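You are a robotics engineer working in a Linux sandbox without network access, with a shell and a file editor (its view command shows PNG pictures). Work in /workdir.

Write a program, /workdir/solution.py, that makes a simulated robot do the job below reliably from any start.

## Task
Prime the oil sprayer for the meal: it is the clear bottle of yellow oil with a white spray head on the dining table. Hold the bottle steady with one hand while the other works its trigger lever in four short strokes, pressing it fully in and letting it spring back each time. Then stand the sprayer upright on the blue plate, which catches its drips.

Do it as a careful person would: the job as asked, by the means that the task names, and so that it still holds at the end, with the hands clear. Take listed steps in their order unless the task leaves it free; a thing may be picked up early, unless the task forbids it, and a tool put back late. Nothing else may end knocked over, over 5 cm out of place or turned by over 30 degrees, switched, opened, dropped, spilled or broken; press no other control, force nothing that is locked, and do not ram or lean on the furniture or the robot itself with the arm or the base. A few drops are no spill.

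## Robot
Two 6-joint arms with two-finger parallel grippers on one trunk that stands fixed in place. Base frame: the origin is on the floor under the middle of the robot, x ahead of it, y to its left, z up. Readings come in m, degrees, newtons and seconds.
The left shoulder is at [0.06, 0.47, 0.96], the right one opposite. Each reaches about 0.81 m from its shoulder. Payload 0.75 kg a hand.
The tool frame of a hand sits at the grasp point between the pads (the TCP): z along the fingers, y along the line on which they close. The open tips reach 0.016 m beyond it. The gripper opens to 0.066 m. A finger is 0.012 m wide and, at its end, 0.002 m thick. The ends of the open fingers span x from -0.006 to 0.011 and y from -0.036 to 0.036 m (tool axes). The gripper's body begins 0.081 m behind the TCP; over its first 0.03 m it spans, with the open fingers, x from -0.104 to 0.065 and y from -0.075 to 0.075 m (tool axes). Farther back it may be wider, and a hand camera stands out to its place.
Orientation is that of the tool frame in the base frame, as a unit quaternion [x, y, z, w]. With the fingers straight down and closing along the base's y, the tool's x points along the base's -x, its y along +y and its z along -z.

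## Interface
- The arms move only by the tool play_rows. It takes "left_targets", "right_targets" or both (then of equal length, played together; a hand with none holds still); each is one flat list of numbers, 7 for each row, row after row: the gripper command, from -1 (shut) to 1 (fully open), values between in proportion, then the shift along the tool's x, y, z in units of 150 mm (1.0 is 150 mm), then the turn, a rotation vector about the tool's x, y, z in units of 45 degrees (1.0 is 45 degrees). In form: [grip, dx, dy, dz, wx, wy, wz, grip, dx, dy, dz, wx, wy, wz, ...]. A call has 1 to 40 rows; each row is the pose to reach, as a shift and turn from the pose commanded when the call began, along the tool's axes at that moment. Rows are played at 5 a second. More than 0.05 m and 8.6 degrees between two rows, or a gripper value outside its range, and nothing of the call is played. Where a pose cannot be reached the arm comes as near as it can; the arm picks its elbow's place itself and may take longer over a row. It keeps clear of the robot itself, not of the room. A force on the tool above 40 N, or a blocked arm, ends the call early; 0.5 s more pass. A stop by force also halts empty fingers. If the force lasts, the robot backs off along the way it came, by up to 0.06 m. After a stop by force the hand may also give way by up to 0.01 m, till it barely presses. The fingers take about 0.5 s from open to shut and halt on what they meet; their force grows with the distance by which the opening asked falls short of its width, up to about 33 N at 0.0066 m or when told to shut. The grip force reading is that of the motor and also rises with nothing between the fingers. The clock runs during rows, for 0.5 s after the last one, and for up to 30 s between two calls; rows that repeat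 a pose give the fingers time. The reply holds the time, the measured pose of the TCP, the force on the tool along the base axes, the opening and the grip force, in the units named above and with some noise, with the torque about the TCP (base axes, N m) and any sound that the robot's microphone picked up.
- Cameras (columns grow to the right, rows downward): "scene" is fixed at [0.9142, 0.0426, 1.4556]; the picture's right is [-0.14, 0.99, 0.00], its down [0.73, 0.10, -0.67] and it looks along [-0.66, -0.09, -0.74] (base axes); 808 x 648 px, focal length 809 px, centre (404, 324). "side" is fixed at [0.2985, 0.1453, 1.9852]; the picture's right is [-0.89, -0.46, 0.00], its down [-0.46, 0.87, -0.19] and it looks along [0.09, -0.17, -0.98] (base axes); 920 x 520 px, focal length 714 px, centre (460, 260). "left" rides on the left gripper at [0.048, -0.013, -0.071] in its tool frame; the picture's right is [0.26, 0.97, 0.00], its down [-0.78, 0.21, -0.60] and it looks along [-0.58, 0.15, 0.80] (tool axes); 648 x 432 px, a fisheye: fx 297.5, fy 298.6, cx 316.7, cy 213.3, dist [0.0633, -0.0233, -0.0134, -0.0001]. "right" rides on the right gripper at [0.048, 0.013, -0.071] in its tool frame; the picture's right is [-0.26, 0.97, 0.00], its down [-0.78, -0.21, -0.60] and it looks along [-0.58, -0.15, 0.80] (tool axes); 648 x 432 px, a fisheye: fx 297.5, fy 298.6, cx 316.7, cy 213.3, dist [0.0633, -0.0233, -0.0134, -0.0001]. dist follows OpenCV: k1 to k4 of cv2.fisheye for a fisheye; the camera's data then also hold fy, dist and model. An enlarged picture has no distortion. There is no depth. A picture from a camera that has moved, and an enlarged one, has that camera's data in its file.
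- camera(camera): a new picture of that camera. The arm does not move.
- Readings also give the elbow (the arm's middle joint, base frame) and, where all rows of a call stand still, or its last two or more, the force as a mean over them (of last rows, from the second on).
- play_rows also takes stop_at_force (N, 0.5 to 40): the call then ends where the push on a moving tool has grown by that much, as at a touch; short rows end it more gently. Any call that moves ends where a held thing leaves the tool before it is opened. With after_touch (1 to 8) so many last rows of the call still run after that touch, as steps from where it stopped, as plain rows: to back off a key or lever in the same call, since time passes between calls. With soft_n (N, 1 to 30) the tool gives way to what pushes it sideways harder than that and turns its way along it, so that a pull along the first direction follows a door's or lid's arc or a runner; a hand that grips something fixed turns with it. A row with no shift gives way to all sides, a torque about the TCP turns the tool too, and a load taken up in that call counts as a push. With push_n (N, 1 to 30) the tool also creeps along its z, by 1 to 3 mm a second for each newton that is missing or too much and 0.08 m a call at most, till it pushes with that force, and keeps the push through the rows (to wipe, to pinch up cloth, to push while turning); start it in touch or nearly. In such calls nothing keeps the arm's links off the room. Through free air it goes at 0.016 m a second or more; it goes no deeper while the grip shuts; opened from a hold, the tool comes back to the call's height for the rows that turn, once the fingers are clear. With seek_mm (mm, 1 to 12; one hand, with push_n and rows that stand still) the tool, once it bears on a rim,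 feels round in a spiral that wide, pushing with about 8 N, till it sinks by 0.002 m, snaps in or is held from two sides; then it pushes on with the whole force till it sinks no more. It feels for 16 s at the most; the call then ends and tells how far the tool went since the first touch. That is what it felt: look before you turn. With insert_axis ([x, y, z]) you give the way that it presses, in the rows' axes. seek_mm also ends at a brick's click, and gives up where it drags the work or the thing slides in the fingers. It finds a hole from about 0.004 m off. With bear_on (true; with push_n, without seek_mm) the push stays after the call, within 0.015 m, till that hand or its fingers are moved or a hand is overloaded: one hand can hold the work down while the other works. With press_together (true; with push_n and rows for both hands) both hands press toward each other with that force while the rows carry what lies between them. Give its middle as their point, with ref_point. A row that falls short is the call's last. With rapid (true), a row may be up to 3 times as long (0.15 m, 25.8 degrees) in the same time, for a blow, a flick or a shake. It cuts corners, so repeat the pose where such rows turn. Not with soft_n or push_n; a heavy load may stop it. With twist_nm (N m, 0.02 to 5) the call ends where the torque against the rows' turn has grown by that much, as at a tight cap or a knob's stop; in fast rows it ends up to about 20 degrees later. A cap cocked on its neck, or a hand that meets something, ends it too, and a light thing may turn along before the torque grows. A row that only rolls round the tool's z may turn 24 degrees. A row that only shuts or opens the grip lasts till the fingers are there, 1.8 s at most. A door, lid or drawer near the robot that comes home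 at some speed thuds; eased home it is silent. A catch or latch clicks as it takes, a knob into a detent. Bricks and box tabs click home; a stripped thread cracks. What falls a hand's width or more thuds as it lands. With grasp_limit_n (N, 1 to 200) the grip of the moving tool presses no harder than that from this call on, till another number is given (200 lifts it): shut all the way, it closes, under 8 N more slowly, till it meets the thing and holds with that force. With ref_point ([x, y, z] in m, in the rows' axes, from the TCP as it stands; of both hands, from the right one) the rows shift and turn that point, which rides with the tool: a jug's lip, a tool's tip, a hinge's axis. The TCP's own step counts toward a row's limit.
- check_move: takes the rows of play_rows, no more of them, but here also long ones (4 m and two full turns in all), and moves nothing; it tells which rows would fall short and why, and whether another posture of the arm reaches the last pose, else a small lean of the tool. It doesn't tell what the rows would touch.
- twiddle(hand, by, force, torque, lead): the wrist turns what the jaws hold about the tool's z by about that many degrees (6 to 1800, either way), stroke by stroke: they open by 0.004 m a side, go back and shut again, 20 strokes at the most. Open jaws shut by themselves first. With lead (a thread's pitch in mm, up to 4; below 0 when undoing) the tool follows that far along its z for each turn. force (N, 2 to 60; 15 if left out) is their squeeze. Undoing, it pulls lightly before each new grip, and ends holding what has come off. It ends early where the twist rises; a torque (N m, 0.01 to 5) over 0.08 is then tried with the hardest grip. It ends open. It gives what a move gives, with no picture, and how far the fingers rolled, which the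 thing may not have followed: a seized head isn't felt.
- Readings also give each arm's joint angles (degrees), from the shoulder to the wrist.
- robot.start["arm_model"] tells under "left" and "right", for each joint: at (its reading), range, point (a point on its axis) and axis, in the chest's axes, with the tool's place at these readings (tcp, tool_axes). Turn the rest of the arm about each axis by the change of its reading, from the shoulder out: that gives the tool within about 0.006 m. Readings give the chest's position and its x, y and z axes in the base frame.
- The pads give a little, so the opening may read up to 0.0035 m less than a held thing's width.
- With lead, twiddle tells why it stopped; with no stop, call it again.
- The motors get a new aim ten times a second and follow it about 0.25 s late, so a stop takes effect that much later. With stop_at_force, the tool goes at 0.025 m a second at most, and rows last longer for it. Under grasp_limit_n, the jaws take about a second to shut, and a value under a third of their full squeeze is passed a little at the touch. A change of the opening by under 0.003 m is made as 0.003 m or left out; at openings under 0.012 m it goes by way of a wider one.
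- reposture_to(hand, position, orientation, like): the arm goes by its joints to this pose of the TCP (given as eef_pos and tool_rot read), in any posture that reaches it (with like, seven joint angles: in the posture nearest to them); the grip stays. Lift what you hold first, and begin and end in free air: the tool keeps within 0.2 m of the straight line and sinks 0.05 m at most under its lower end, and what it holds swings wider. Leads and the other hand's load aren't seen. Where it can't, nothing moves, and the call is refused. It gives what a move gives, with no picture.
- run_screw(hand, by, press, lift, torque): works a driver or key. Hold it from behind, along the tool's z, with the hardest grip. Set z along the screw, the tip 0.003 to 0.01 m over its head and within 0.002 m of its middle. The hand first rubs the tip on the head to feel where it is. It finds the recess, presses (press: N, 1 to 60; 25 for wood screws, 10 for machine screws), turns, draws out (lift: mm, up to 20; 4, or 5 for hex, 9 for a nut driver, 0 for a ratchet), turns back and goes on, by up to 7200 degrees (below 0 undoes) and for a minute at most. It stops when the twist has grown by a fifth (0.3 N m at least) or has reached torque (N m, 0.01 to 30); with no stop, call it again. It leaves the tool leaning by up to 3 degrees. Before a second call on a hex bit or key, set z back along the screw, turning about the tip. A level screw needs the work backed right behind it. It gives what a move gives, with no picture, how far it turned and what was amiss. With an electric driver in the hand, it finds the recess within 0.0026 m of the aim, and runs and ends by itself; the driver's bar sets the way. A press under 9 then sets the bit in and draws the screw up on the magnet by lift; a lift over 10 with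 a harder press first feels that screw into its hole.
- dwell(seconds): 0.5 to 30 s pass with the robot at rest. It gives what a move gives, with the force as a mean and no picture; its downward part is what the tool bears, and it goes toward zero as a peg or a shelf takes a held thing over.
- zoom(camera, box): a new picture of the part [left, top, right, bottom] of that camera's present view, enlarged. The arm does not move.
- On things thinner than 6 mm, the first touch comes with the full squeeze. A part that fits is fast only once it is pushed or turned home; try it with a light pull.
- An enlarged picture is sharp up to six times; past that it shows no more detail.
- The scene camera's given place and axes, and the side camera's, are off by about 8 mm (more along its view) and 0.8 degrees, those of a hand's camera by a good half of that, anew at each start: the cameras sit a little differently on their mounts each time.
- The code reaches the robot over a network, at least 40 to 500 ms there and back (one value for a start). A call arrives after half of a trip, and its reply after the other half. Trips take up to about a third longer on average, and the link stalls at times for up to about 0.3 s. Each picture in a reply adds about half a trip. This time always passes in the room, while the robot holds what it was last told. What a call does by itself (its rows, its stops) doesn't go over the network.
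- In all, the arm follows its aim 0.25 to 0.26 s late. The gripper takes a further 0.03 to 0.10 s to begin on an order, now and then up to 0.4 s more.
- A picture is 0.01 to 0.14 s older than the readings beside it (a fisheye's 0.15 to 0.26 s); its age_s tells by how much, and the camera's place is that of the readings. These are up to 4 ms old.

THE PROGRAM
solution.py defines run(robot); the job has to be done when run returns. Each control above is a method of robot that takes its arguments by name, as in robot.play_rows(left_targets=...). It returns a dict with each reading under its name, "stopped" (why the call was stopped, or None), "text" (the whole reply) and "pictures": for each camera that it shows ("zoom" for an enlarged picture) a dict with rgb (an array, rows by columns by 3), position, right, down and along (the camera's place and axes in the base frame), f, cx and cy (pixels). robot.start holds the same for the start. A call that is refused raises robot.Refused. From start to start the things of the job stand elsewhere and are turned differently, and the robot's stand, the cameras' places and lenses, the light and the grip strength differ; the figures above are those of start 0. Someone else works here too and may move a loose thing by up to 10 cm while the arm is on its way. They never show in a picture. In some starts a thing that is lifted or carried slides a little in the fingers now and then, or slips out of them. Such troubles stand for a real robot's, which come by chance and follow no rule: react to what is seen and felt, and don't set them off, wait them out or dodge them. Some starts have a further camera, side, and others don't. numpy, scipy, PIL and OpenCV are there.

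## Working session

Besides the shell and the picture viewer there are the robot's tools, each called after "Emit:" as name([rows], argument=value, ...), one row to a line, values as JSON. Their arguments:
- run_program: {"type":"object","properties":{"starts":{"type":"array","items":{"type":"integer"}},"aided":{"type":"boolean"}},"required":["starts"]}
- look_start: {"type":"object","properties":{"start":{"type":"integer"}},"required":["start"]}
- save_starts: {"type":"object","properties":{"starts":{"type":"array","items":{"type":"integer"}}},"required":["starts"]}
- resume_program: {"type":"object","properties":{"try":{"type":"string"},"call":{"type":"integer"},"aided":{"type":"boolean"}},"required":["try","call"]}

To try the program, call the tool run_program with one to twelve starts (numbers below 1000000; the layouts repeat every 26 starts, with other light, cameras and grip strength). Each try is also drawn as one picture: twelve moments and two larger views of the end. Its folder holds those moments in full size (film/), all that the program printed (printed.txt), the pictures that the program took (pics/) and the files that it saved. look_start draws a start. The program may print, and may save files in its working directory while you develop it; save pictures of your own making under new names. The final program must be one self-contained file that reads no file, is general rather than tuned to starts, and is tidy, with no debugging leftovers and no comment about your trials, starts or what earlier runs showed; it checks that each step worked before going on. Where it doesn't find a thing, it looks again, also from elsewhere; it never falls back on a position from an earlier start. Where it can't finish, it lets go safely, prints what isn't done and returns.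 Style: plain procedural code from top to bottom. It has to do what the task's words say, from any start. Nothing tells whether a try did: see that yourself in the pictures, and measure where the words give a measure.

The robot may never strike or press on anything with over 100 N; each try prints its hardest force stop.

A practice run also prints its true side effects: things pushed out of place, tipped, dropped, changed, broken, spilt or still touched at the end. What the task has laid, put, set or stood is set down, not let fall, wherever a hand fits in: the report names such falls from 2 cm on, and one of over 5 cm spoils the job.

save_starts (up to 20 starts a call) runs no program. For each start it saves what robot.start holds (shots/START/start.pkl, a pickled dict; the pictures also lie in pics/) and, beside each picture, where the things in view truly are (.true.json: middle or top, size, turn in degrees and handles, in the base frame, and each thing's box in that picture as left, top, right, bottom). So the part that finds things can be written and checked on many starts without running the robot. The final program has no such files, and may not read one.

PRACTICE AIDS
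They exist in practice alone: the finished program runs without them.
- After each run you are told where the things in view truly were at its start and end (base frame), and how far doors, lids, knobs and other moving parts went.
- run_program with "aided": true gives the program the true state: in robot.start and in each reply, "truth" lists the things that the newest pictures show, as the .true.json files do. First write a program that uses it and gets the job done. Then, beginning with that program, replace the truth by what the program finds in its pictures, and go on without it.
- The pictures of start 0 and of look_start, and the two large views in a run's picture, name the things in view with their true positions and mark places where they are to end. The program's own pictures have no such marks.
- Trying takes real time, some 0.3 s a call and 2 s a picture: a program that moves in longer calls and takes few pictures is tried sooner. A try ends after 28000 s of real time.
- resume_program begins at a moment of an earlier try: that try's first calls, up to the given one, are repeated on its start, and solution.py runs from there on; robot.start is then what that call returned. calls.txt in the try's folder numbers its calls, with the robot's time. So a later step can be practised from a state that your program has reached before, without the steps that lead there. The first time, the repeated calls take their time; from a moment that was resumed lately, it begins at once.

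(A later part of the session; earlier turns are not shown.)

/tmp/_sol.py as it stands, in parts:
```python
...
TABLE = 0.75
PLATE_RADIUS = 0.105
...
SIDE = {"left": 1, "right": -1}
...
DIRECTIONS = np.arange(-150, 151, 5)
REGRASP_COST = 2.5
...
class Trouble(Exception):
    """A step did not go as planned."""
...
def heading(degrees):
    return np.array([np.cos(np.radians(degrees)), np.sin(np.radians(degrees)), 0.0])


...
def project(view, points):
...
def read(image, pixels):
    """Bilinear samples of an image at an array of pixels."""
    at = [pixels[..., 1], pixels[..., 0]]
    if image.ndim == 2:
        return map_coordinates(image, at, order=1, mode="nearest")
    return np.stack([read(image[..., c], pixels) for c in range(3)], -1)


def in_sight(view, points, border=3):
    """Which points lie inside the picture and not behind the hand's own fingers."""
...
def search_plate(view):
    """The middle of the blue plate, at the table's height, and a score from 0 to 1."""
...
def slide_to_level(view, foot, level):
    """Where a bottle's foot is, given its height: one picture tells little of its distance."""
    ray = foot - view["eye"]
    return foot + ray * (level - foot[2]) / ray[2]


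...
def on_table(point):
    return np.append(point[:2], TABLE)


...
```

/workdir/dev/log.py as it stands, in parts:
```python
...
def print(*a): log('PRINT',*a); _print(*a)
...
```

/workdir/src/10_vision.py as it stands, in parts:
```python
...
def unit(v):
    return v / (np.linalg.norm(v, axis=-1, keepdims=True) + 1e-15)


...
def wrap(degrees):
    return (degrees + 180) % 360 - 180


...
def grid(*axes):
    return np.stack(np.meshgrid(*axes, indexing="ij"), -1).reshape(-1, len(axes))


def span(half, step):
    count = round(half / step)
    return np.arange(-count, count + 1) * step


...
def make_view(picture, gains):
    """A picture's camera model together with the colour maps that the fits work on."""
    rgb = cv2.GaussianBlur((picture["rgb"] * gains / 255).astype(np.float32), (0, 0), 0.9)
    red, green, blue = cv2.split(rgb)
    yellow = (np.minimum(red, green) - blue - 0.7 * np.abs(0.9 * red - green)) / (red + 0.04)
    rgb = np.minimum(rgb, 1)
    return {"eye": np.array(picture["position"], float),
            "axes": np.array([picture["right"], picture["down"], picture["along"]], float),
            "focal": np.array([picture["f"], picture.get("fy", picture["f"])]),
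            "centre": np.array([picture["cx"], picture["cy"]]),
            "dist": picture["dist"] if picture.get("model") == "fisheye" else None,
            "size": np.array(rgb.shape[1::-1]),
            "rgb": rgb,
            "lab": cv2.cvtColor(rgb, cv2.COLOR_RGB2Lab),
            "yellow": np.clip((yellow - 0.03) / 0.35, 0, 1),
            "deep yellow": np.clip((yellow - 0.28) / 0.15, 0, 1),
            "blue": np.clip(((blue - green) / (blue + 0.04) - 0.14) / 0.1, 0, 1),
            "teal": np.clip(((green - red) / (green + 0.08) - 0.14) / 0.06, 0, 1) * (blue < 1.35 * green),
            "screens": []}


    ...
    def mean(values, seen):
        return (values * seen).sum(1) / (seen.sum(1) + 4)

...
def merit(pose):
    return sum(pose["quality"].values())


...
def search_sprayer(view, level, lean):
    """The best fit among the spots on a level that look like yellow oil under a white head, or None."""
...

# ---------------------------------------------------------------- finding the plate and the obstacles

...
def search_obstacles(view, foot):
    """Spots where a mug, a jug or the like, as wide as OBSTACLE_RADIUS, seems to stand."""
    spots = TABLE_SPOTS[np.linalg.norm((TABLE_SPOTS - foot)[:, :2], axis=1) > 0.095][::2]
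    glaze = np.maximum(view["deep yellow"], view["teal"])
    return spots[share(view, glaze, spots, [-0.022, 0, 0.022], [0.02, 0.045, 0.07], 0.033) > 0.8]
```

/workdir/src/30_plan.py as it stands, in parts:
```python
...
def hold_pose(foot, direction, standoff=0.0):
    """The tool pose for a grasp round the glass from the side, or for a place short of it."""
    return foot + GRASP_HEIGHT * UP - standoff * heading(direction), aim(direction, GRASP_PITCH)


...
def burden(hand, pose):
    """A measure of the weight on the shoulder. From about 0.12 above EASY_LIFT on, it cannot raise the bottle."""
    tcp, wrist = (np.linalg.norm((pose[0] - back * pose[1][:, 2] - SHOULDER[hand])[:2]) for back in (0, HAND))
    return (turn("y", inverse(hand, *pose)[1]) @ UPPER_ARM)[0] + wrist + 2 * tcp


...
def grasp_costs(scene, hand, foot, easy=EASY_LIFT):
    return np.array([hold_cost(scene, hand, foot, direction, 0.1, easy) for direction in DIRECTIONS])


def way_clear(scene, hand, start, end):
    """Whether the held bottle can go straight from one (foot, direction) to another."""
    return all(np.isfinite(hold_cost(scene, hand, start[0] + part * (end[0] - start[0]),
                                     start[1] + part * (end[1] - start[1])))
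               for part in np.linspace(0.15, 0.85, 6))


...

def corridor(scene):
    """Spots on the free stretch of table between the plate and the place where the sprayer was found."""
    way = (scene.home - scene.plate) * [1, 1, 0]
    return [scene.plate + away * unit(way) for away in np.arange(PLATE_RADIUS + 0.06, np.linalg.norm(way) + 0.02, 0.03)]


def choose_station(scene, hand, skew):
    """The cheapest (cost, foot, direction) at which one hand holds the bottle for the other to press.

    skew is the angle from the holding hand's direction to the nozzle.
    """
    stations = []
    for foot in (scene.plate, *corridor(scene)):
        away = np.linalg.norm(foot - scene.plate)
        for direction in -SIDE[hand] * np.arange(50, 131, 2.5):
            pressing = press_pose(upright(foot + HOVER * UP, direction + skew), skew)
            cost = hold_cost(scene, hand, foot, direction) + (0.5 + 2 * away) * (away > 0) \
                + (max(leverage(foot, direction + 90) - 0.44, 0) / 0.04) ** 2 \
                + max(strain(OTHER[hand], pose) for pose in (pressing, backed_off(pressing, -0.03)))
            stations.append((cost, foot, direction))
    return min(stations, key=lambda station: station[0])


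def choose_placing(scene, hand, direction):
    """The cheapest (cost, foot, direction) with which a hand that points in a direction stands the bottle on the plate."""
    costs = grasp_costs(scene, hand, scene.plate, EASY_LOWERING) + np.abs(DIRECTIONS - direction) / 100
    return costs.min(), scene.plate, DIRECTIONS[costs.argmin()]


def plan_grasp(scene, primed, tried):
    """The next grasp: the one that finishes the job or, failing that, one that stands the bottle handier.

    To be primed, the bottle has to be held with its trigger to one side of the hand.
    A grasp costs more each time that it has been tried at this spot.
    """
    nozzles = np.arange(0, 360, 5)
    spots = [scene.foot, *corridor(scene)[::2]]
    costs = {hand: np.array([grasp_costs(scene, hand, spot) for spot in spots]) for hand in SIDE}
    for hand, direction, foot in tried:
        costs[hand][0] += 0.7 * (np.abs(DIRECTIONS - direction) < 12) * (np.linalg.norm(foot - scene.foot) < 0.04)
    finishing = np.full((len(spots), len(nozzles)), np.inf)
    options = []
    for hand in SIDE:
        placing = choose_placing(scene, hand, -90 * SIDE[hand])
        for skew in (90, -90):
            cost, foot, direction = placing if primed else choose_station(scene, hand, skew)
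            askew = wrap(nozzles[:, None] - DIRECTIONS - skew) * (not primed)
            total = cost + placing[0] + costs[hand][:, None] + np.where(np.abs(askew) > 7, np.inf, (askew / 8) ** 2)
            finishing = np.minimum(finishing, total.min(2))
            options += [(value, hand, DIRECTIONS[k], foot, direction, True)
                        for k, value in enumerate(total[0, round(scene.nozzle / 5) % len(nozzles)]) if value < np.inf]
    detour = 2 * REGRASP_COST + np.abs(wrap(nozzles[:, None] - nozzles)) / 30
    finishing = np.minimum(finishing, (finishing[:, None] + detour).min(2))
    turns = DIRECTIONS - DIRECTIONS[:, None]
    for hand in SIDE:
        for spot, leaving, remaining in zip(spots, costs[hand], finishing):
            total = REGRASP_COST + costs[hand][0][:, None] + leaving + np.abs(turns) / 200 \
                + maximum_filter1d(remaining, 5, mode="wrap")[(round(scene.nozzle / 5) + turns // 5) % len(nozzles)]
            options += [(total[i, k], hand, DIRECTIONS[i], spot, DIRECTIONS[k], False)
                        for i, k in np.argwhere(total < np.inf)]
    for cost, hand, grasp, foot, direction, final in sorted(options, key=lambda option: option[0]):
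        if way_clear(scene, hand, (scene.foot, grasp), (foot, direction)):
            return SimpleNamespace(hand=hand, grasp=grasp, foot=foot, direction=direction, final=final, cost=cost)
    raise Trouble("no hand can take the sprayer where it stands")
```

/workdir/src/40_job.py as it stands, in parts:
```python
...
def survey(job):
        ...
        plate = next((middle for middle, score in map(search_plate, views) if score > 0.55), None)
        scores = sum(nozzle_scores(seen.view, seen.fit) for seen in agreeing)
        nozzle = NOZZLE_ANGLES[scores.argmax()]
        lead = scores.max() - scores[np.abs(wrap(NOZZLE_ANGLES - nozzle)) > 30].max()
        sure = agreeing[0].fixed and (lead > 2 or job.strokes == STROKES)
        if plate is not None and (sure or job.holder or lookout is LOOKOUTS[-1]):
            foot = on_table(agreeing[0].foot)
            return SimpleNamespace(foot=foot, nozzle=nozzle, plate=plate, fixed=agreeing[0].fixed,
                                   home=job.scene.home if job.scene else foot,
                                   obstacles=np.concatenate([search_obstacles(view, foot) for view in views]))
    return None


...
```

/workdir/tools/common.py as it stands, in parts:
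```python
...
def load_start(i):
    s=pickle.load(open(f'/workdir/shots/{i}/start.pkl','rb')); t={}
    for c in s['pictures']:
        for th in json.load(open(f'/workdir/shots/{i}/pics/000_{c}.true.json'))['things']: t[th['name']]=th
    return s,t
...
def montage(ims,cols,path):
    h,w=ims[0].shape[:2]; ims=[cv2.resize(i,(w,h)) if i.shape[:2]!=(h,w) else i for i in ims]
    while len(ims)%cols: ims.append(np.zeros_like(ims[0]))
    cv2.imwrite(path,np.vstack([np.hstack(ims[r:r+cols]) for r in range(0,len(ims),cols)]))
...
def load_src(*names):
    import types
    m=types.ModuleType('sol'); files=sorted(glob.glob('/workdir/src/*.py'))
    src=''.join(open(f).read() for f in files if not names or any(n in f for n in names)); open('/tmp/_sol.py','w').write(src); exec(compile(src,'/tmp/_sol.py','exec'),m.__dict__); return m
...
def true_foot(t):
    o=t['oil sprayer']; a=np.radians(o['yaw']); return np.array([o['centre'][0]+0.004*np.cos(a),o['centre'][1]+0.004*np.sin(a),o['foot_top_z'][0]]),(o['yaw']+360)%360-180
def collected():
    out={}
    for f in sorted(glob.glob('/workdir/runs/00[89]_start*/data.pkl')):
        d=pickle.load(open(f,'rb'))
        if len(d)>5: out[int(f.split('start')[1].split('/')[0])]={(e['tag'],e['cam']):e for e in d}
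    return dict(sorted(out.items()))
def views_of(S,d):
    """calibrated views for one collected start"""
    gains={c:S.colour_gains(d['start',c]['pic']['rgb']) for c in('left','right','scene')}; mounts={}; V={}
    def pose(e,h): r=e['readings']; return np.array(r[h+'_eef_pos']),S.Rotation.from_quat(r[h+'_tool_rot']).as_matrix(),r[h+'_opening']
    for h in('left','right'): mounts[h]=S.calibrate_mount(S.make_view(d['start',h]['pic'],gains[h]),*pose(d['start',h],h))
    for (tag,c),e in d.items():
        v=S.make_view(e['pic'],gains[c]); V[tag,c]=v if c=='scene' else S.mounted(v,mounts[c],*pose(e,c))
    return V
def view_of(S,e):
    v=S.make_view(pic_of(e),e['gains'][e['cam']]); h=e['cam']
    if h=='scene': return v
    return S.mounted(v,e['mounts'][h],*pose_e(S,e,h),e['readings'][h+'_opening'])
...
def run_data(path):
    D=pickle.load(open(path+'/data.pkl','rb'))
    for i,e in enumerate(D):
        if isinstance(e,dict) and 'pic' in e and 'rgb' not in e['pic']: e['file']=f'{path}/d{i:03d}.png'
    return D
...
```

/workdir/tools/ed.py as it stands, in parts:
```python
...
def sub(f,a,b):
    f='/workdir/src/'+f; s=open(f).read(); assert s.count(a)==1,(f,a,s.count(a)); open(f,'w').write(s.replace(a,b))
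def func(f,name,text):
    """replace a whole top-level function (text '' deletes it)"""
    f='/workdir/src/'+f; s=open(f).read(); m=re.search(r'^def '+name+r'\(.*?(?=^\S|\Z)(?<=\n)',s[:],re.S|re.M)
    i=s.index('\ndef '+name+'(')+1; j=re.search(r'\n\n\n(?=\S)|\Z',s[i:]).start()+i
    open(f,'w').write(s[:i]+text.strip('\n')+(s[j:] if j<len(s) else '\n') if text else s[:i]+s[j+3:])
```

View /tmp/a.png

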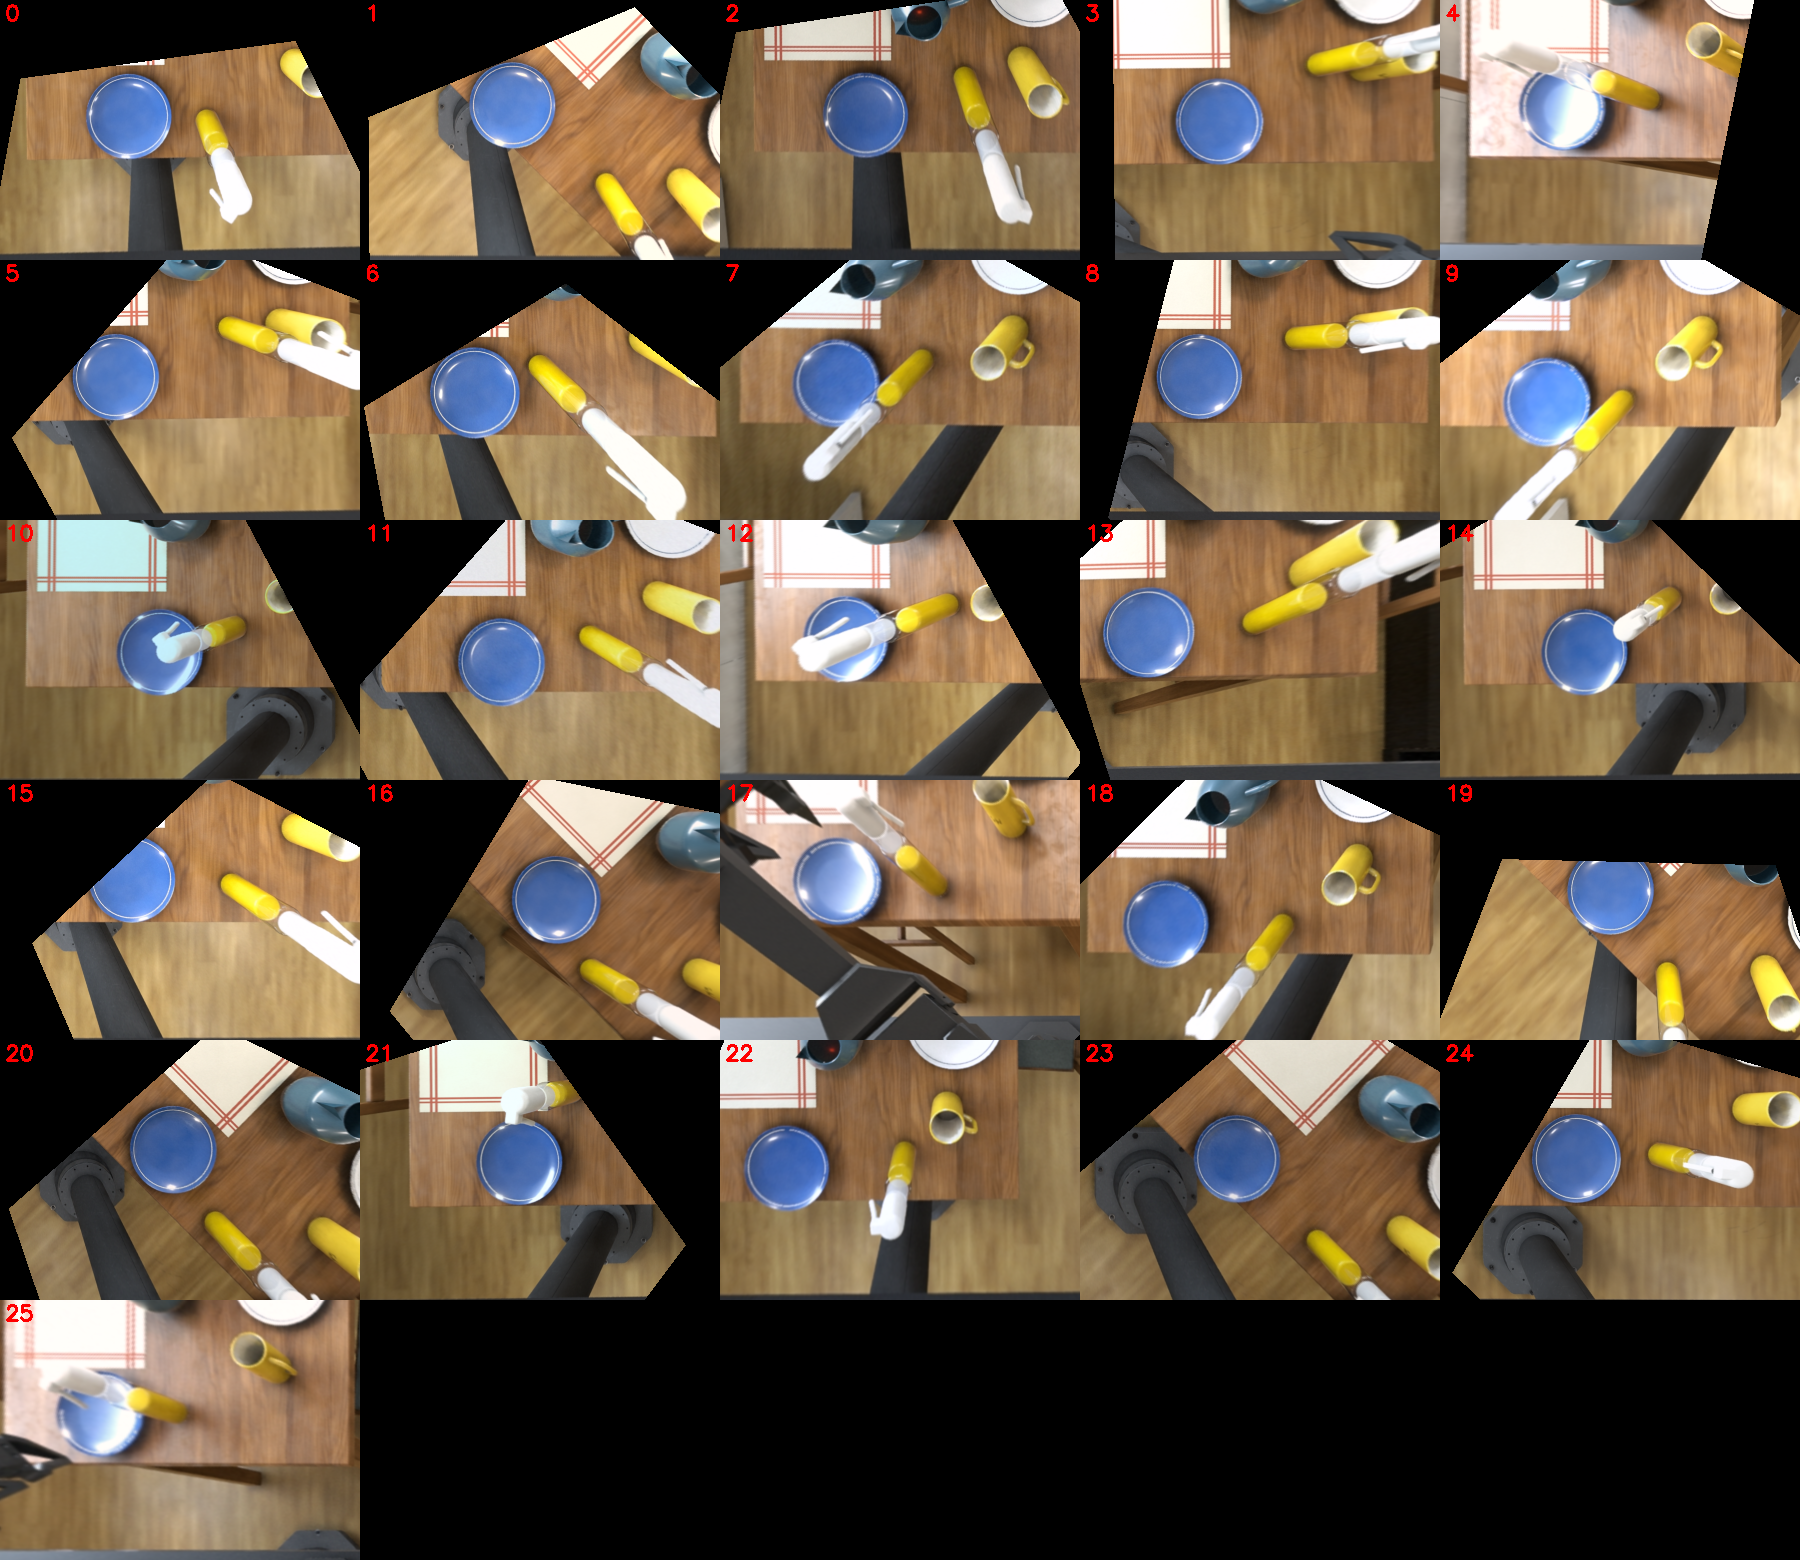

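```bash
cd /workdir; cat > tools/t_edge1.py <<'E'
import sys; sys.path.insert(0,'/workdir/tools')
from common import *
S=load_src()
C=collected()
def lookout_views(i):
    if i in C:
        V=views_of(S,C[i]); tags=[k[0] for k in C[i] if k[0]!='start']
        t=tags[0]
        return {c:next(v for k,v in V.items() if k[1]==c and k[0]!='start') for c in('scene','right','left')}
    for f in sorted(glob.glob(f'/workdir/runs/*_start{i}/data.pkl'),reverse=True):
        D=run_data(os.path.dirname(f))
        if len(D)>2 and D[0].get('cam')=='scene' and 'gains' in D[0]: return {e['cam']:view_of(S,e) for e in D[:3]}
if __name__=='__main__':
    print(list(C[0].keys()))
    for i in range(26):
        s,T=load_start(i); f,nz=true_foot(T); pl=np.array([*T['side plate']['centre'][:2],.75])
        if i in(1,16,19,20,23): n=S.heading(-45); e=(np.array([.41,.01,0])@n)
        else: n=S.heading(0); e=.44 if i==15 else .39
        G=S.TABLE_SPOTS; d=G@n-e; m=(pl+f)/2; lat=np.abs((G-m)@np.cross(S.UP,n))
        tab=G[(d>.04)&(d<.16)&(lat<.2)&(np.linalg.norm(G-pl,axis=1)>.14)]; flo=G[(d<-.04)&(d>-.16)&(lat<.2)]
        line=f'{i:2d}'
        for c,v in lookout_views(i).items():
            r,g,b=cv2.split(v['rgb']); hue=np.degrees(np.arctan2(v['lab'][...,2],v['lab'][...,1])); ch=np.hypot(v['lab'][...,2],v['lab'][...,1])
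            out=[]
            for P in(tab,flo):
                P=P[S.in_sight(v,P)]; px=S.project(v,P); h=S.read(hue,px)[S.read(ch,px)>10]
                out.append(np.percentile(h,[10,30,50,70] if P is tab else [10,30,50,70]).round().astype(int).tolist() if len(h)>30 else None)
            line+=f' | {c[0]} {out[0]} {out[1]}'
        print(line)
E
python3 tools/t_edge1.py
```

```text
[('start', 'left'), ('start', 'right'), ('start', 'scene'), ('park', 'left'), ('park', 'right'), ('park', 'scene'), ('close', 'right'), ('stand', 'right'), ('stand2', 'right')]
 0 | s [65, 66, 68, 72] [81, 82, 83, 84] | r [63, 64, 65, 69] [69, 82, 84, 85] | l [66, 68, 70, 86] [72, 80, 83, 85]
 1 | s [64, 65, 66, 67] [76, 78, 79, 80] | r [66, 68, 69, 69] [80, 84, 85, 87] | l [66, 68, 69, 70] [77, 79, 81, 83]
 2 | s [65, 66, 66, 67] [78, 80, 81, 82] | r [65, 66, 67, 67] [79, 82, 83, 84] | l [67, 67, 68, 69] [77, 80, 82, 83]
 3 | s [65, 66, 66, 67] [79, 80, 81, 81] | r [67, 68, 69, 70] [71, 82, 85, 87] | l [70, 71, 71, 72] [70, 78, 82, 84]
 4 | s [49, 51, 53, 57] [74, 76, 76, 77] | r [61, 64, 65, 66] [78, 81, 82, 83] | l [66, 67, 68, 68] [78, 80, 81, 83]
 5 | s [66, 67, 68, 68] [79, 80, 81, 82] | r [66, 67, 68, 68] [71, 81, 82, 84] | l [65, 68, 68, 69] [68, 76, 79, 81]
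 6 | s [64, 67, 90, 95] [80, 82, 83, 84] | r [65, 67, 68, 69] [81, 84, 85, 86] | l [45, 65, 67, 69] [69, 76, 78, 80]
 7 | s [65, 67, 68, 69] [80, 82, 83, 83] | r [59, 63, 66, 69] [71, 84, 85, 86] | l [69, 70, 70, 71] [79, 83, 84, 84]
 8 | s [64, 65, 65, 66] [77, 79, 80, 81] | r [68, 69, 69, 70] [69, 80, 85, 87] | l [61, 65, 67, 67] [77, 78, 80, 82]
 9 | s [66, 68, 69, 70] [81, 82, 83, 84] | r [64, 66, 67, 68] [75, 83, 85, 86] | l [69, 70, 91, 98] [70, 79, 82, 84]
10 | s [67, 68, 69, 70] [84, 85, 86, 87] | r [60, 63, 65, 66] [67, 76, 80, 84] | l [65, 66, 66, 67] [71, 78, 80, 81]
11 | s [66, 68, 70, 90] [80, 81, 82, 82] | r [64, 67, 68, 69] [69, 83, 84, 85] | l [70, 71, 72, 73] [79, 84, 86, 87]
12 | s [65, 67, 68, 68] [79, 80, 80, 81] | r [68, 69, 69, 70] [84, 86, 87, 88] | l [68, 69, 70, 70] [73, 81, 83, 83]
13 | s [65, 67, 67, 68] [78, 79, 80, 81] | r [64, 66, 68, 69] [86, 87, 88, 89] | l [67, 68, 69, 70] [73, 81, 82, 84]
14 | s [65, 66, 66, 67] [79, 81, 82, 83] | r [65, 67, 68, 69] [76, 83, 85, 86] | l [63, 67, 67, 68] [79, 81, 83, 84]
15 | s [66, 68, 69, 71] [80, 81, 82, 83] | r [65, 68, 69, 70] [79, 84, 86, 87] | l [70, 71, 72, 73] [72, 82, 86, 87]
16 | s [64, 65, 65, 75] [77, 78, 78, 79] | r [67, 68, 69, 84] [80, 82, 84, 85] | l [65, 67, 70, 84] [66, 68, 77, 79]
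17 | s [61, 63, 64, 65] [64, 67, 74, 78] | r [60, 63, 66, 68] [76, 80, 82, 84] | l [66, 67, 69, 70] [78, 82, 83, 84]
18 | s [65, 66, 67, 68] [78, 80, 81, 83] | r [61, 64, 65, 67] [80, 83, 84, 85] | l [64, 66, 67, 68] [74, 76, 78, 80]
19 | s [64, 65, 66, 67] [79, 81, 82, 83] | r [63, 66, 67, 69] [80, 82, 83, 84] | l [68, 69, 71, 88] [74, 79, 80, 81]
20 | s [64, 65, 66, 68] [77, 78, 78, 79] | r [64, 67, 68, 78] [82, 83, 85, 86] | l [64, 68, 69, 90] [73, 78, 80, 81]
21 | s [66, 67, 67, 67] [80, 81, 82, 84] | r [66, 68, 68, 69] [77, 85, 86, 87] | l [-79, 67, 69, 70] [69, 78, 80, 83]
22 | s [65, 66, 67, 68] [79, 81, 83, 84] | r [60, 63, 65, 68] [74, 84, 86, 87] | l [68, 69, 70, 70] [71, 80, 82, 83]
23 | s [65, 66, 66, 67] [77, 78, 79, 79] | r [66, 69, 70, 71] [82, 85, 87, 88] | l [67, 69, 70, 71] [76, 79, 80, 81]
24 | s [65, 65, 66, 81] [77, 79, 80, 81] | r [61, 63, 65, 70] [69, 80, 83, 85] | l [67, 68, 69, 70] [80, 83, 84, 85]
25 | s [57, 59, 60, 62] [77, 78, 79, 80] | r [61, 63, 64, 66] [71, 81, 82, 83] | l [66, 67, 69, 70] [71, 80, 82, 84]
```

```bash
cd /workdir; export OMP_NUM_THREADS=1 OPENBLAS_NUM_THREADS=1; cp -r src bak/src_ctx8_start; cat tools/ed.py; python3 - <<'E'
import sys; sys.path.insert(0,'tools')
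from ed import *
sub('10_vision.py','''    rgb = np.minimum(rgb, 1)
''','''    rgb = np.minimum(rgb, 1)
    lab = cv2.cvtColor(rgb, cv2.COLOR_RGB2Lab)
    chroma, hue = cv2.cartToPolar(*cv2.split(lab)[1:], angleInDegrees=True)
''')
sub('10_vision.py','''            "lab": cv2.cvtColor(rgb, cv2.COLOR_RGB2Lab),
''','''            "lab": lab,
            "wood": 1.0 * (chroma > 10) * (hue > 40) * (hue < 74),
''')
sub('10_vision.py','finding the plate and the obstacles','finding the plate, the obstacles and bare table')
open('src/10_vision.py','a').write('''

def search_room(views, foot):
    """Spots that have nothing but the sprayer and the table's reddish wood all round them."""
    spots = grid(np.arange(0.33, 0.65, 0.025), span(0.25, 0.025), [TABLE])
    points = spots[:, None] + [r * heading(a) for r in (0.04, 0.085) for a in range(0, 360, 15)]
    wood = np.max([read(view["wood"], project(view, points)) * in_sight(view, points) for view in views], axis=0)
    return spots[np.maximum(wood, np.linalg.norm(points - foot, axis=2) < 0.05).mean(1) > 0.96]
''')
E
cat > tools/t_room.py <<'E'
import sys; sys.path.insert(0,'/workdir/tools')
from t_edge1 import *
from multiprocessing import Pool
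def one(i):
    V=lookout_views(i); seen=[]
    for c,v in V.items():
        fit=S.search_sprayer(v,S.TABLE,2+5*(c!='scene'))
        if fit: seen.append((c=='scene',S.merit(fit),v,S.slide_to_level(v,fit['foot'],S.TABLE)))
    best=max(seen,key=lambda s:s[1]); seen=[s for s in seen if np.linalg.norm(s[3]-best[3])<.11]; seen.sort(key=lambda s:s[:2],reverse=True)
    views=[dict(s[2],eye=s[2]['eye']+seen[0][3]-s[3]) for s in seen]; foot=S.on_table(seen[0][3])
    plate=next((m for m,sc in map(S.search_plate,views) if sc>.55),None)
    return dict(foot=foot,plate=plate,views=views,obstacles=np.concatenate([S.search_obstacles(v,foot) for v in views]))
if __name__=='__main__':
    if not os.path.exists('/tmp/surv.pkl'):
        with Pool(2) as p: R=p.map(one,range(26))
        pickle.dump(R,open('/tmp/surv.pkl','wb'))
    R=pickle.load(open('/tmp/surv.pkl','rb')); ims=[]; out=[]
    xs=np.arange(.8,.15,-.0025); ys=np.arange(.4,-.5,-.0025); G=S.grid(xs,ys,[.75])
    for i,r in enumerate(R):
        room=S.search_room(r['views'],r['foot']); v=r['views'][0]
        im=S.read(v['rgb'],S.project(v,G))*S.in_sight(v,G)[:,None]
        im=(im.reshape(len(xs),len(ys),3)[:,:,::-1]*255).astype(np.uint8).copy(); cv2.putText(im,f"{i} {len(r['views'])}",(5,20),0,.7,(0,0,255),2)
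        for p in room: cv2.circle(im,(int((.4-p[1])/.0025),int((.8-p[0])/.0025)),3,(0,255,0),-1)
        ims.append(im); out.append(dict(foot=r['foot'],plate=r['plate'],obstacles=r['obstacles'],room=room))
    montage(ims,5,'/tmp/a.png'); pickle.dump(out,open('/workdir/exp/scenes.pkl','wb'))
E
python3 tools/t_room.py
```

```text
import re
def sub(f,a,b):
    f='/workdir/src/'+f; s=open(f).read(); assert s.count(a)==1,(f,a,s.count(a)); open(f,'w').write(s.replace(a,b))
def func(f,name,text):
    """replace a whole top-level function (text '' deletes it)"""
    f='/workdir/src/'+f; s=open(f).read(); m=re.search(r'^def '+name+r'\(.*?(?=^\S|\Z)(?<=\n)',s[:],re.S|re.M)
    i=s.index('\ndef '+name+'(')+1; j=re.search(r'\n\n\n(?=\S)|\Z',s[i:]).start()+i
    open(f,'w').write(s[:i]+text.strip('\n')+(s[j:] if j<len(s) else '\n') if text else s[:i]+s[j+3:])
```

View /tmp/a.png

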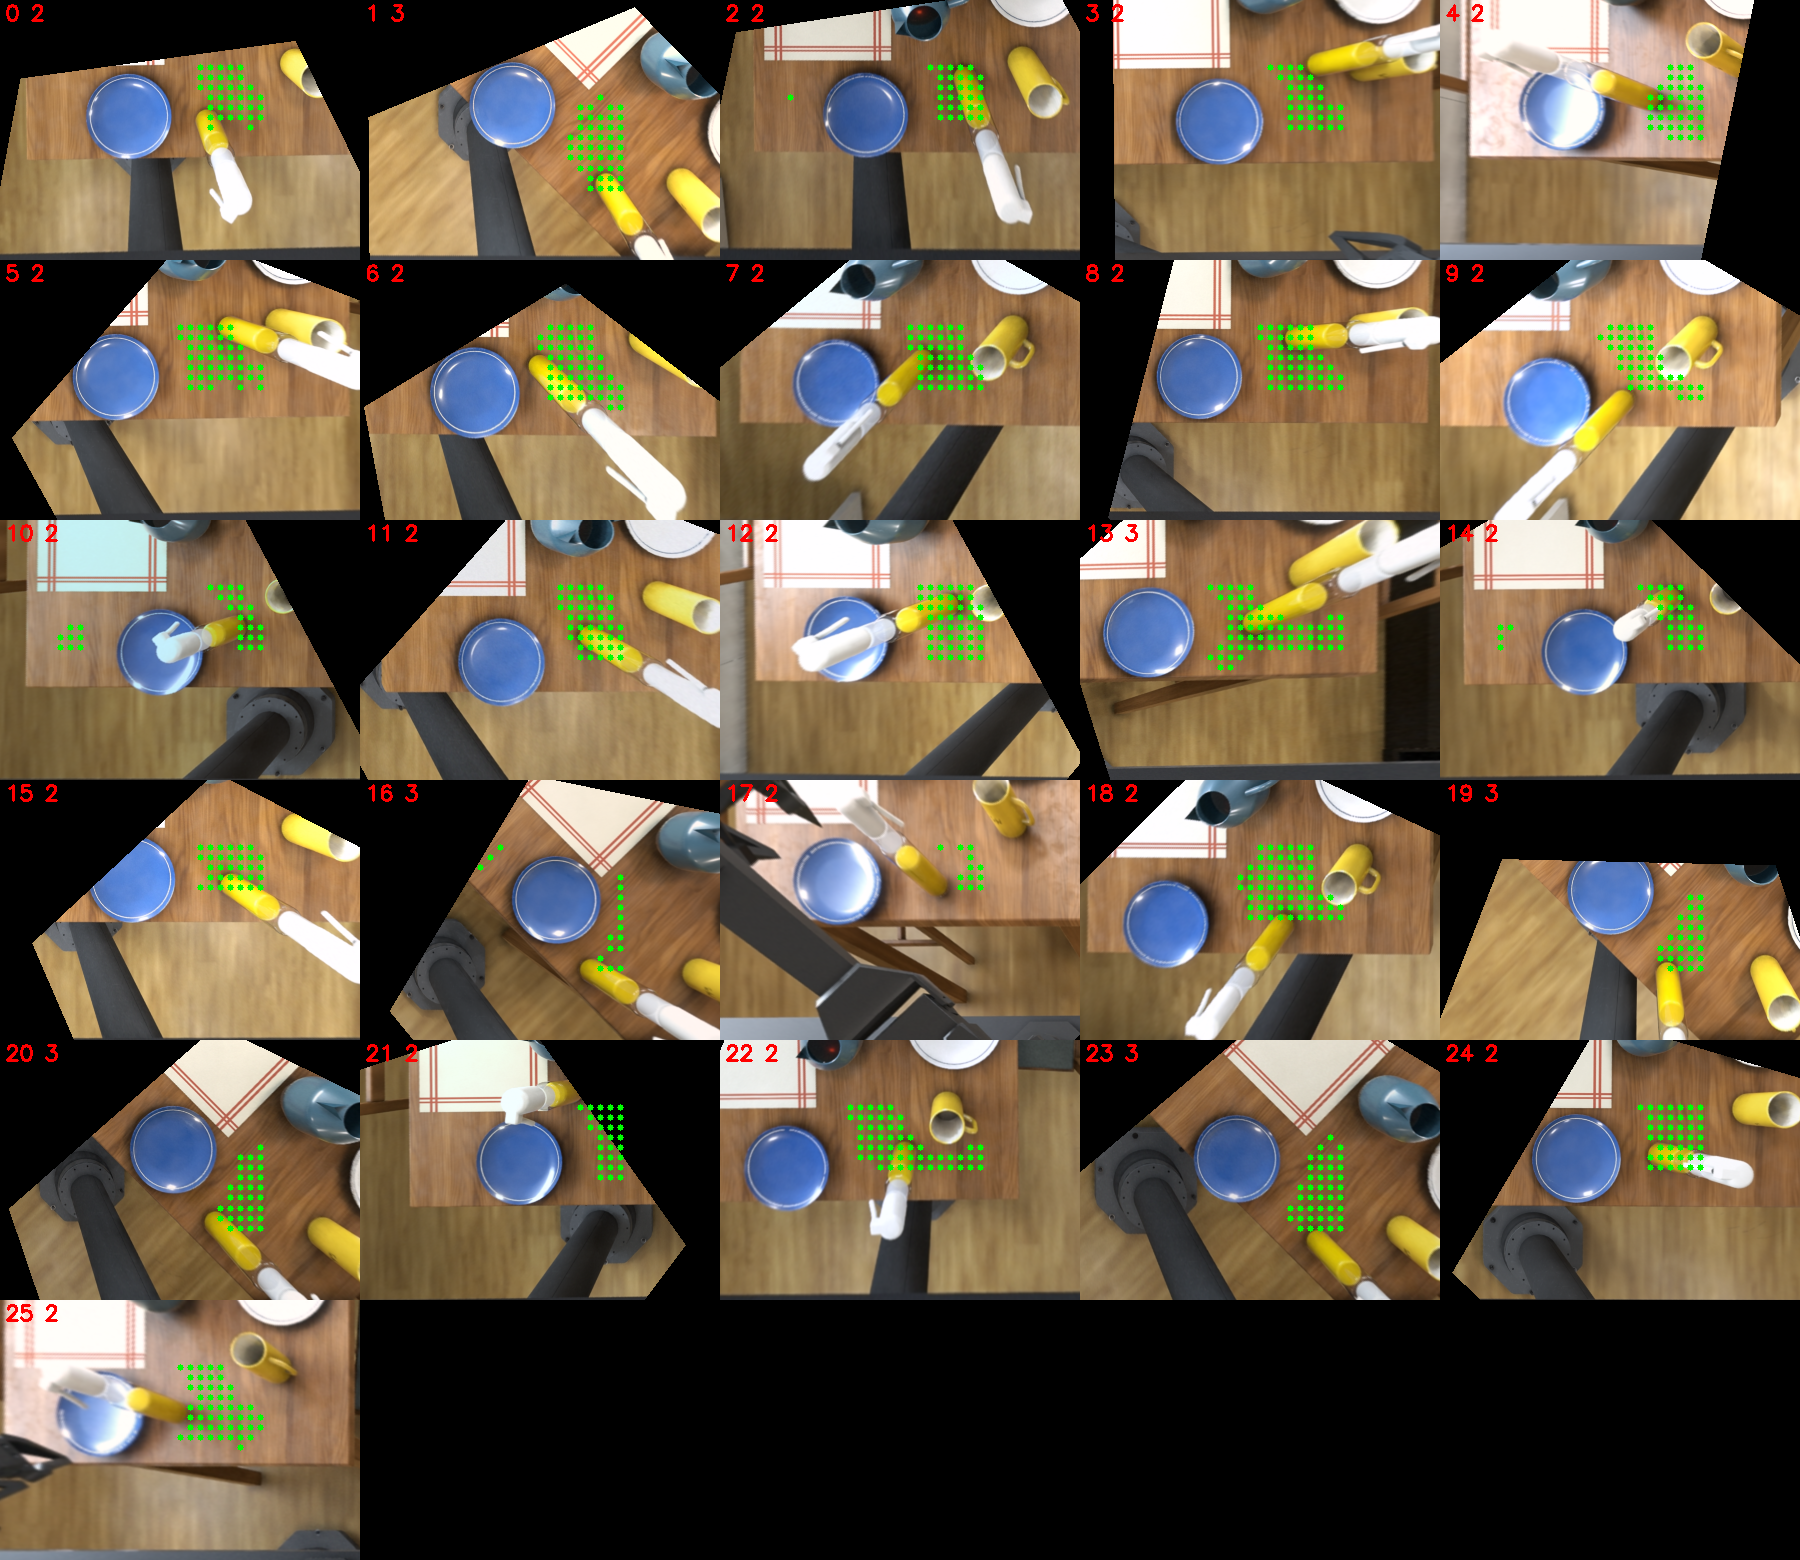

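```bash
cd /workdir; export OMP_NUM_THREADS=1 OPENBLAS_NUM_THREADS=1; python3 - <<'E'
import sys; sys.path.insert(0,'tools')
from ed import *
func('10_vision.py','search_room','''
def search_room(views, foot, plate):
    """Spots near the plate that have nothing but it, the sprayer and the table's reddish wood all round them.

    The table's legs are of that wood too, so no spot lies much nearer to the robot than those two things.
    """
    spots = plate + grid(span(0.25, 0.025), span(0.25, 0.025), [0])
    spots = spots[(np.linalg.norm(spots - plate, axis=1) < 0.26) & (spots[:, 0] > min(foot[0], plate[0]) - 0.03)]
    points = spots[:, None] + [r * heading(a) for r in (0.04, 0.08) for a in range(0, 360, 15)]
    bare = np.any([(read(view["wood"], project(view, points)) > 0.5) & in_sight(view, points) for view in views], axis=0)
    bare |= (np.linalg.norm(points - foot, axis=2) < 0.05) | (np.linalg.norm(points - plate, axis=2) < PLATE_RADIUS + 0.02)
    return spots[bare.mean(1) > 0.96]
''')
func('30_plan.py','corridor','''
def spare_spots(scene):
    """Where the bottle can stand beside the plate: on bare table, or on the way to where it was found."""
    way = (scene.home - scene.plate) * [1, 1, 0]
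    spots = [*scene.room, *(scene.plate + away * unit(way) for away in np.arange(0.015, np.linalg.norm(way) + 0.02, 0.03))]
    return [spot for spot in spots if np.linalg.norm(spot - scene.plate) > PLATE_RADIUS + 0.055]
''')
sub('30_plan.py','*corridor(scene)):','*spare_spots(scene)):')
func('30_plan.py','plan_grasp','''
def plan_grasp(scene, primed, tried):
    """The next grasp: the one that finishes the job or, failing that, one that stands the bottle handier.

    To be primed, the bottle has to be held with its trigger to one side of the hand.
    What remains to be done is costed for each spot (first axis) and each way the nozzle may point (second axis).
    A grasp costs more each time that it has been tried at this spot.
    """
    nozzles, nozzle = np.arange(0, 360, 5), round(scene.nozzle / 5) % 72
    skews = (nozzles[:, None] - DIRECTIONS) // 5 % 72
    spots = [scene.foot, *spare_spots(scene)]
    costs = {hand: np.array([grasp_costs(scene, hand, spot) for spot in spots]) for hand in SIDE}
    for hand, direction, foot in tried:
        costs[hand][0] += 0.7 * (np.abs(DIRECTIONS - direction) < 12) * (np.linalg.norm(foot - scene.foot) < 0.04)
    remaining = np.full((len(spots), len(nozzles)), np.inf)
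    options = []
    for hand in SIDE:
        placing = choose_placing(scene, hand, -90 * SIDE[hand])
        for skew in (90, -90):
            cost, foot, direction = (0, *placing[1:]) if primed else choose_station(scene, hand, skew)
            askew = wrap(nozzles[skews] - skew) * (not primed)
            total = cost + placing[0] + costs[hand][:, None] + np.where(np.abs(askew) > 7, np.inf, (askew / 8) ** 2)
            remaining = np.minimum(remaining, total.min(2))
            options += [(value, hand, grasp, foot, direction, True) for grasp, value in zip(DIRECTIONS, total[0, nozzle])]
    for _ in range(3):
        onward = REGRASP_COST + maximum_filter1d(remaining, 3, mode="wrap")
        leaving = {hand: costs[hand][:, None] + onward[:, (nozzles[:, None] + DIRECTIONS) // 5 % 72] for hand in SIDE}
        for hand in SIDE:
            remaining = np.minimum(remaining, (costs[hand][:, None] + leaving[hand].min((0, 2))[skews]).min(2))
    for hand in SIDE:
        for spot, ending in zip(spots, leaving[hand]):
            total = costs[hand][0][:, None] + ending[skews[nozzle]] + np.abs(DIRECTIONS - DIRECTIONS[:, None]) / 200 \\
                + np.linalg.norm(spot - scene.foot)
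            options += [(total[i, k], hand, DIRECTIONS[i], spot, DIRECTIONS[k], False) for i, k in np.argwhere(total < np.inf)]
    for cost, hand, grasp, foot, direction, final in sorted(options, key=lambda option: option[0]):
        if cost < np.inf and way_clear(scene, hand, (scene.foot, grasp), (foot, direction)):
            return SimpleNamespace(hand=hand, grasp=grasp, foot=foot, direction=direction, final=final, cost=cost)
    raise Trouble("no hand can take the sprayer where it stands")
''')
sub('40_job.py','''                                   home=job.scene.home if job.scene else foot,
''','''                                   home=job.scene.home if job.scene else foot, room=search_room(views, foot, plate),
''')
E
sed -i "s/S.search_room(r\['views'\],r\['foot'\])/S.search_room(r['views'],r['foot'],r['plate'])/" tools/t_room.py; python3 tools/t_room.py
cat > tools/t_plan.py <<'E'
import sys,time; sys.path.insert(0,'/workdir/tools')
from common import *
from multiprocessing import Pool
S=load_src(); SC=pickle.load(open('/workdir/exp/scenes.pkl','rb'))
def one(i):
    s,T=load_start(i); f,nz=true_foot(T); pl=SC[i]['plate']
    sc=S.SimpleNamespace(nozzle=nz,home=SC[i]['foot'],**SC[i]); line=f'{i:2d} {sc.foot[:2].round(2)} P{pl[:2].round(2)} n{len(S.spare_spots(sc))}'; t0=time.time()
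    B=lambda h,f,d:S.burden(h,S.hold_pose(f,d))
    for step in range(4):
        p=S.plan_grasp(sc,False,[])
        line+=f" | {p.hand[0]} {p.grasp}>{p.direction:.0f} {'PLATE' if np.allclose(p.foot,pl) else p.foot[:2].round(2)} c{p.cost:.1f} B{B(p.hand,sc.foot,p.grasp):.2f}>{B(p.hand,p.foot,p.direction):.2f}"
        if p.final:
            c,_,d=S.choose_placing(sc,p.hand,p.direction); line+=f" put {d} B{B(p.hand,pl,d):.2f}"; break
        sc.foot=p.foot; sc.nozzle+=p.direction-p.grasp
    return line+f' {(time.time()-t0)/(step+1):.0f}s'
with Pool(2) as p: print('\n'.join(p.map(one,range(26))))
E
python3 tools/t_plan.py
```

```text
Traceback (most recent call last):
  File "/workdir/tools/t_room.py", line 20, in <module>
    room=S.search_room(r['views'],r['foot'],r['plate']); v=r['views'][0]
  File "/tmp/_sol.py", line 548, in search_room
    spots = plate + grid(span(0.25, 0.025), span(0.25, 0.025), [0])
            ~~~~~~^~~~~~~~~~~~~~~~~~~~~~~~~~~~~~~~~~~~~~~~~~~~~~~~~
TypeError: unsupported operand type(s) for +: 'NoneType' and 'float'
multiprocessing.pool.RemoteTraceback: 
"""
Traceback (most recent call last):
  File "/workdir/tools/t_plan.py", line 7, in one
    sc=S.SimpleNamespace(nozzle=nz,home=SC[i]['foot'],**SC[i]); line=f'{i:2d} {sc.foot[:2].round(2)} P{pl[:2].round(2)} n{len(S.spare_spots(sc))}'; t0=time.time()
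                                                                                                       ~~^^^^
TypeError: 'NoneType' object is not subscriptable
"""

The above exception was the direct cause of the following exception:

Traceback (most recent call last):
  File "/workdir/tools/t_plan.py", line 16, in <module>
    with Pool(2) as p: print('\n'.join(p.map(one,range(26))))
                                       ~~~~~^^^^^^^^^^^^^^^
TypeError: 'NoneType' object is not subscriptable
```

```bash
cd /workdir; export OMP_NUM_THREADS=1 OPENBLAS_NUM_THREADS=1; python3 - <<'E'
import sys; sys.path.insert(0,'tools')
from common import *
S=load_src(); R=pickle.load(open('/tmp/surv.pkl','rb'))
for i,r in enumerate(R):
    s,T=load_start(i); pl=np.array([*T['side plate']['centre'][:2],.75]); f,_=true_foot(T)
    P=[S.search_plate(v) for v in r['views']]
    print(i,[round(float(p[1]),2) for p in P],[((p[0]-r['foot'])-(pl-f))[:2].round(3).tolist() for p in P], (r['foot']-f)[:2].round(3))
E
```

```text
0 [0.94, 0.56] [[-0.002, -0.004], [-0.002, -0.002]] [0.014 0.012]
1 [0.93, 0.86, 0.65] [[0.0, -0.001], [0.008, -0.019], [-0.01, 0.009]] [0.008 0.008]
2 [0.96, 0.63] [[0.003, -0.006], [-0.007, -0.006]] [ 0.024 -0.003]
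3 [0.98, 0.6] [[-0.002, -0.006], [-0.004, -0.014]] [0.004 0.002]
4 [0.47, 0.65] [[0.0, -0.001], [-0.006, -0.001]] [ 0.014 -0.005]
5 [0.95, 0.69] [[-0.004, -0.003], [-0.002, -0.007]] [0.012 0.005]
6 [0.89, 0.45] [[0.0, 0.004], [-0.012, -0.004]] [-0.022 -0.   ]
7 [0.87, 0.64] [[0.002, -0.0], [-0.002, -0.022]] [0.    0.018]
8 [0.96, 0.66] [[0.002, -0.004], [-0.008, -0.004]] [-0. -0.]
9 [0.87, 0.55] [[0.001, -0.0], [-0.009, -0.014]] [-0.005 -0.005]
10 [0.73, 0.74] [[-0.0, -0.003], [0.002, -0.005]] [-0.007  0.005]
11 [0.97, 0.61] [[0.0, 0.0], [-0.008, -0.024]] [-0.018  0.01 ]
12 [0.52, 0.47] [[0.003, -0.009], [-0.023, 0.001]] [ 0.001 -0.003]
13 [0.8, 0.82, 0.32] [[-0.008, 0.009], [-0.026, -0.011], [-0.022, 0.005]] [0.026 0.003]
14 [0.85, 0.61] [[-0.002, -0.002], [0.012, -0.002]] [0.002 0.011]
15 [0.98, 0.59] [[0.0, -0.0], [-0.008, -0.004]] [0.004 0.012]
16 [0.94, 0.6, 0.6] [[0.001, 0.002], [-0.027, 0.016], [-0.001, 0.014]] [-0.015 -0.021]
17 [0.61, 0.59] [[-0.003, 0.001], [0.007, -0.003]] [0.01  0.021]
18 [0.93, 0.61] [[0.003, -0.002], [-0.005, -0.018]] [-0.023  0.006]
19 [0.97, 0.83, 0.71] [[-0.0, 0.003], [-0.008, -0.017], [-0.012, 0.001]] [-0.014 -0.001]
20 [0.97, 0.8, 0.6] [[0.0, -0.001], [-0.004, -0.009], [-0.022, -0.005]] [-0.014  0.009]
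21 [0.85, 0.59] [[0.001, -0.001], [-0.007, 0.027]] [-0.005  0.001]
22 [0.95, 0.69] [[-0.002, -0.007], [0.01, -0.005]] [ 0.008 -0.018]
23 [0.97, 0.89, 0.75] [[0.002, 0.002], [-0.01, -0.002], [-0.002, -0.006]] [-0.012  0.012]
24 [0.94, 0.65] [[-0.0, 0.005], [-0.014, -0.015]] [-0.002 -0.007]
25 [0.35, 0.71] [[-0.002, -0.004], [-0.002, 0.0]] [-0.     0.006]
```

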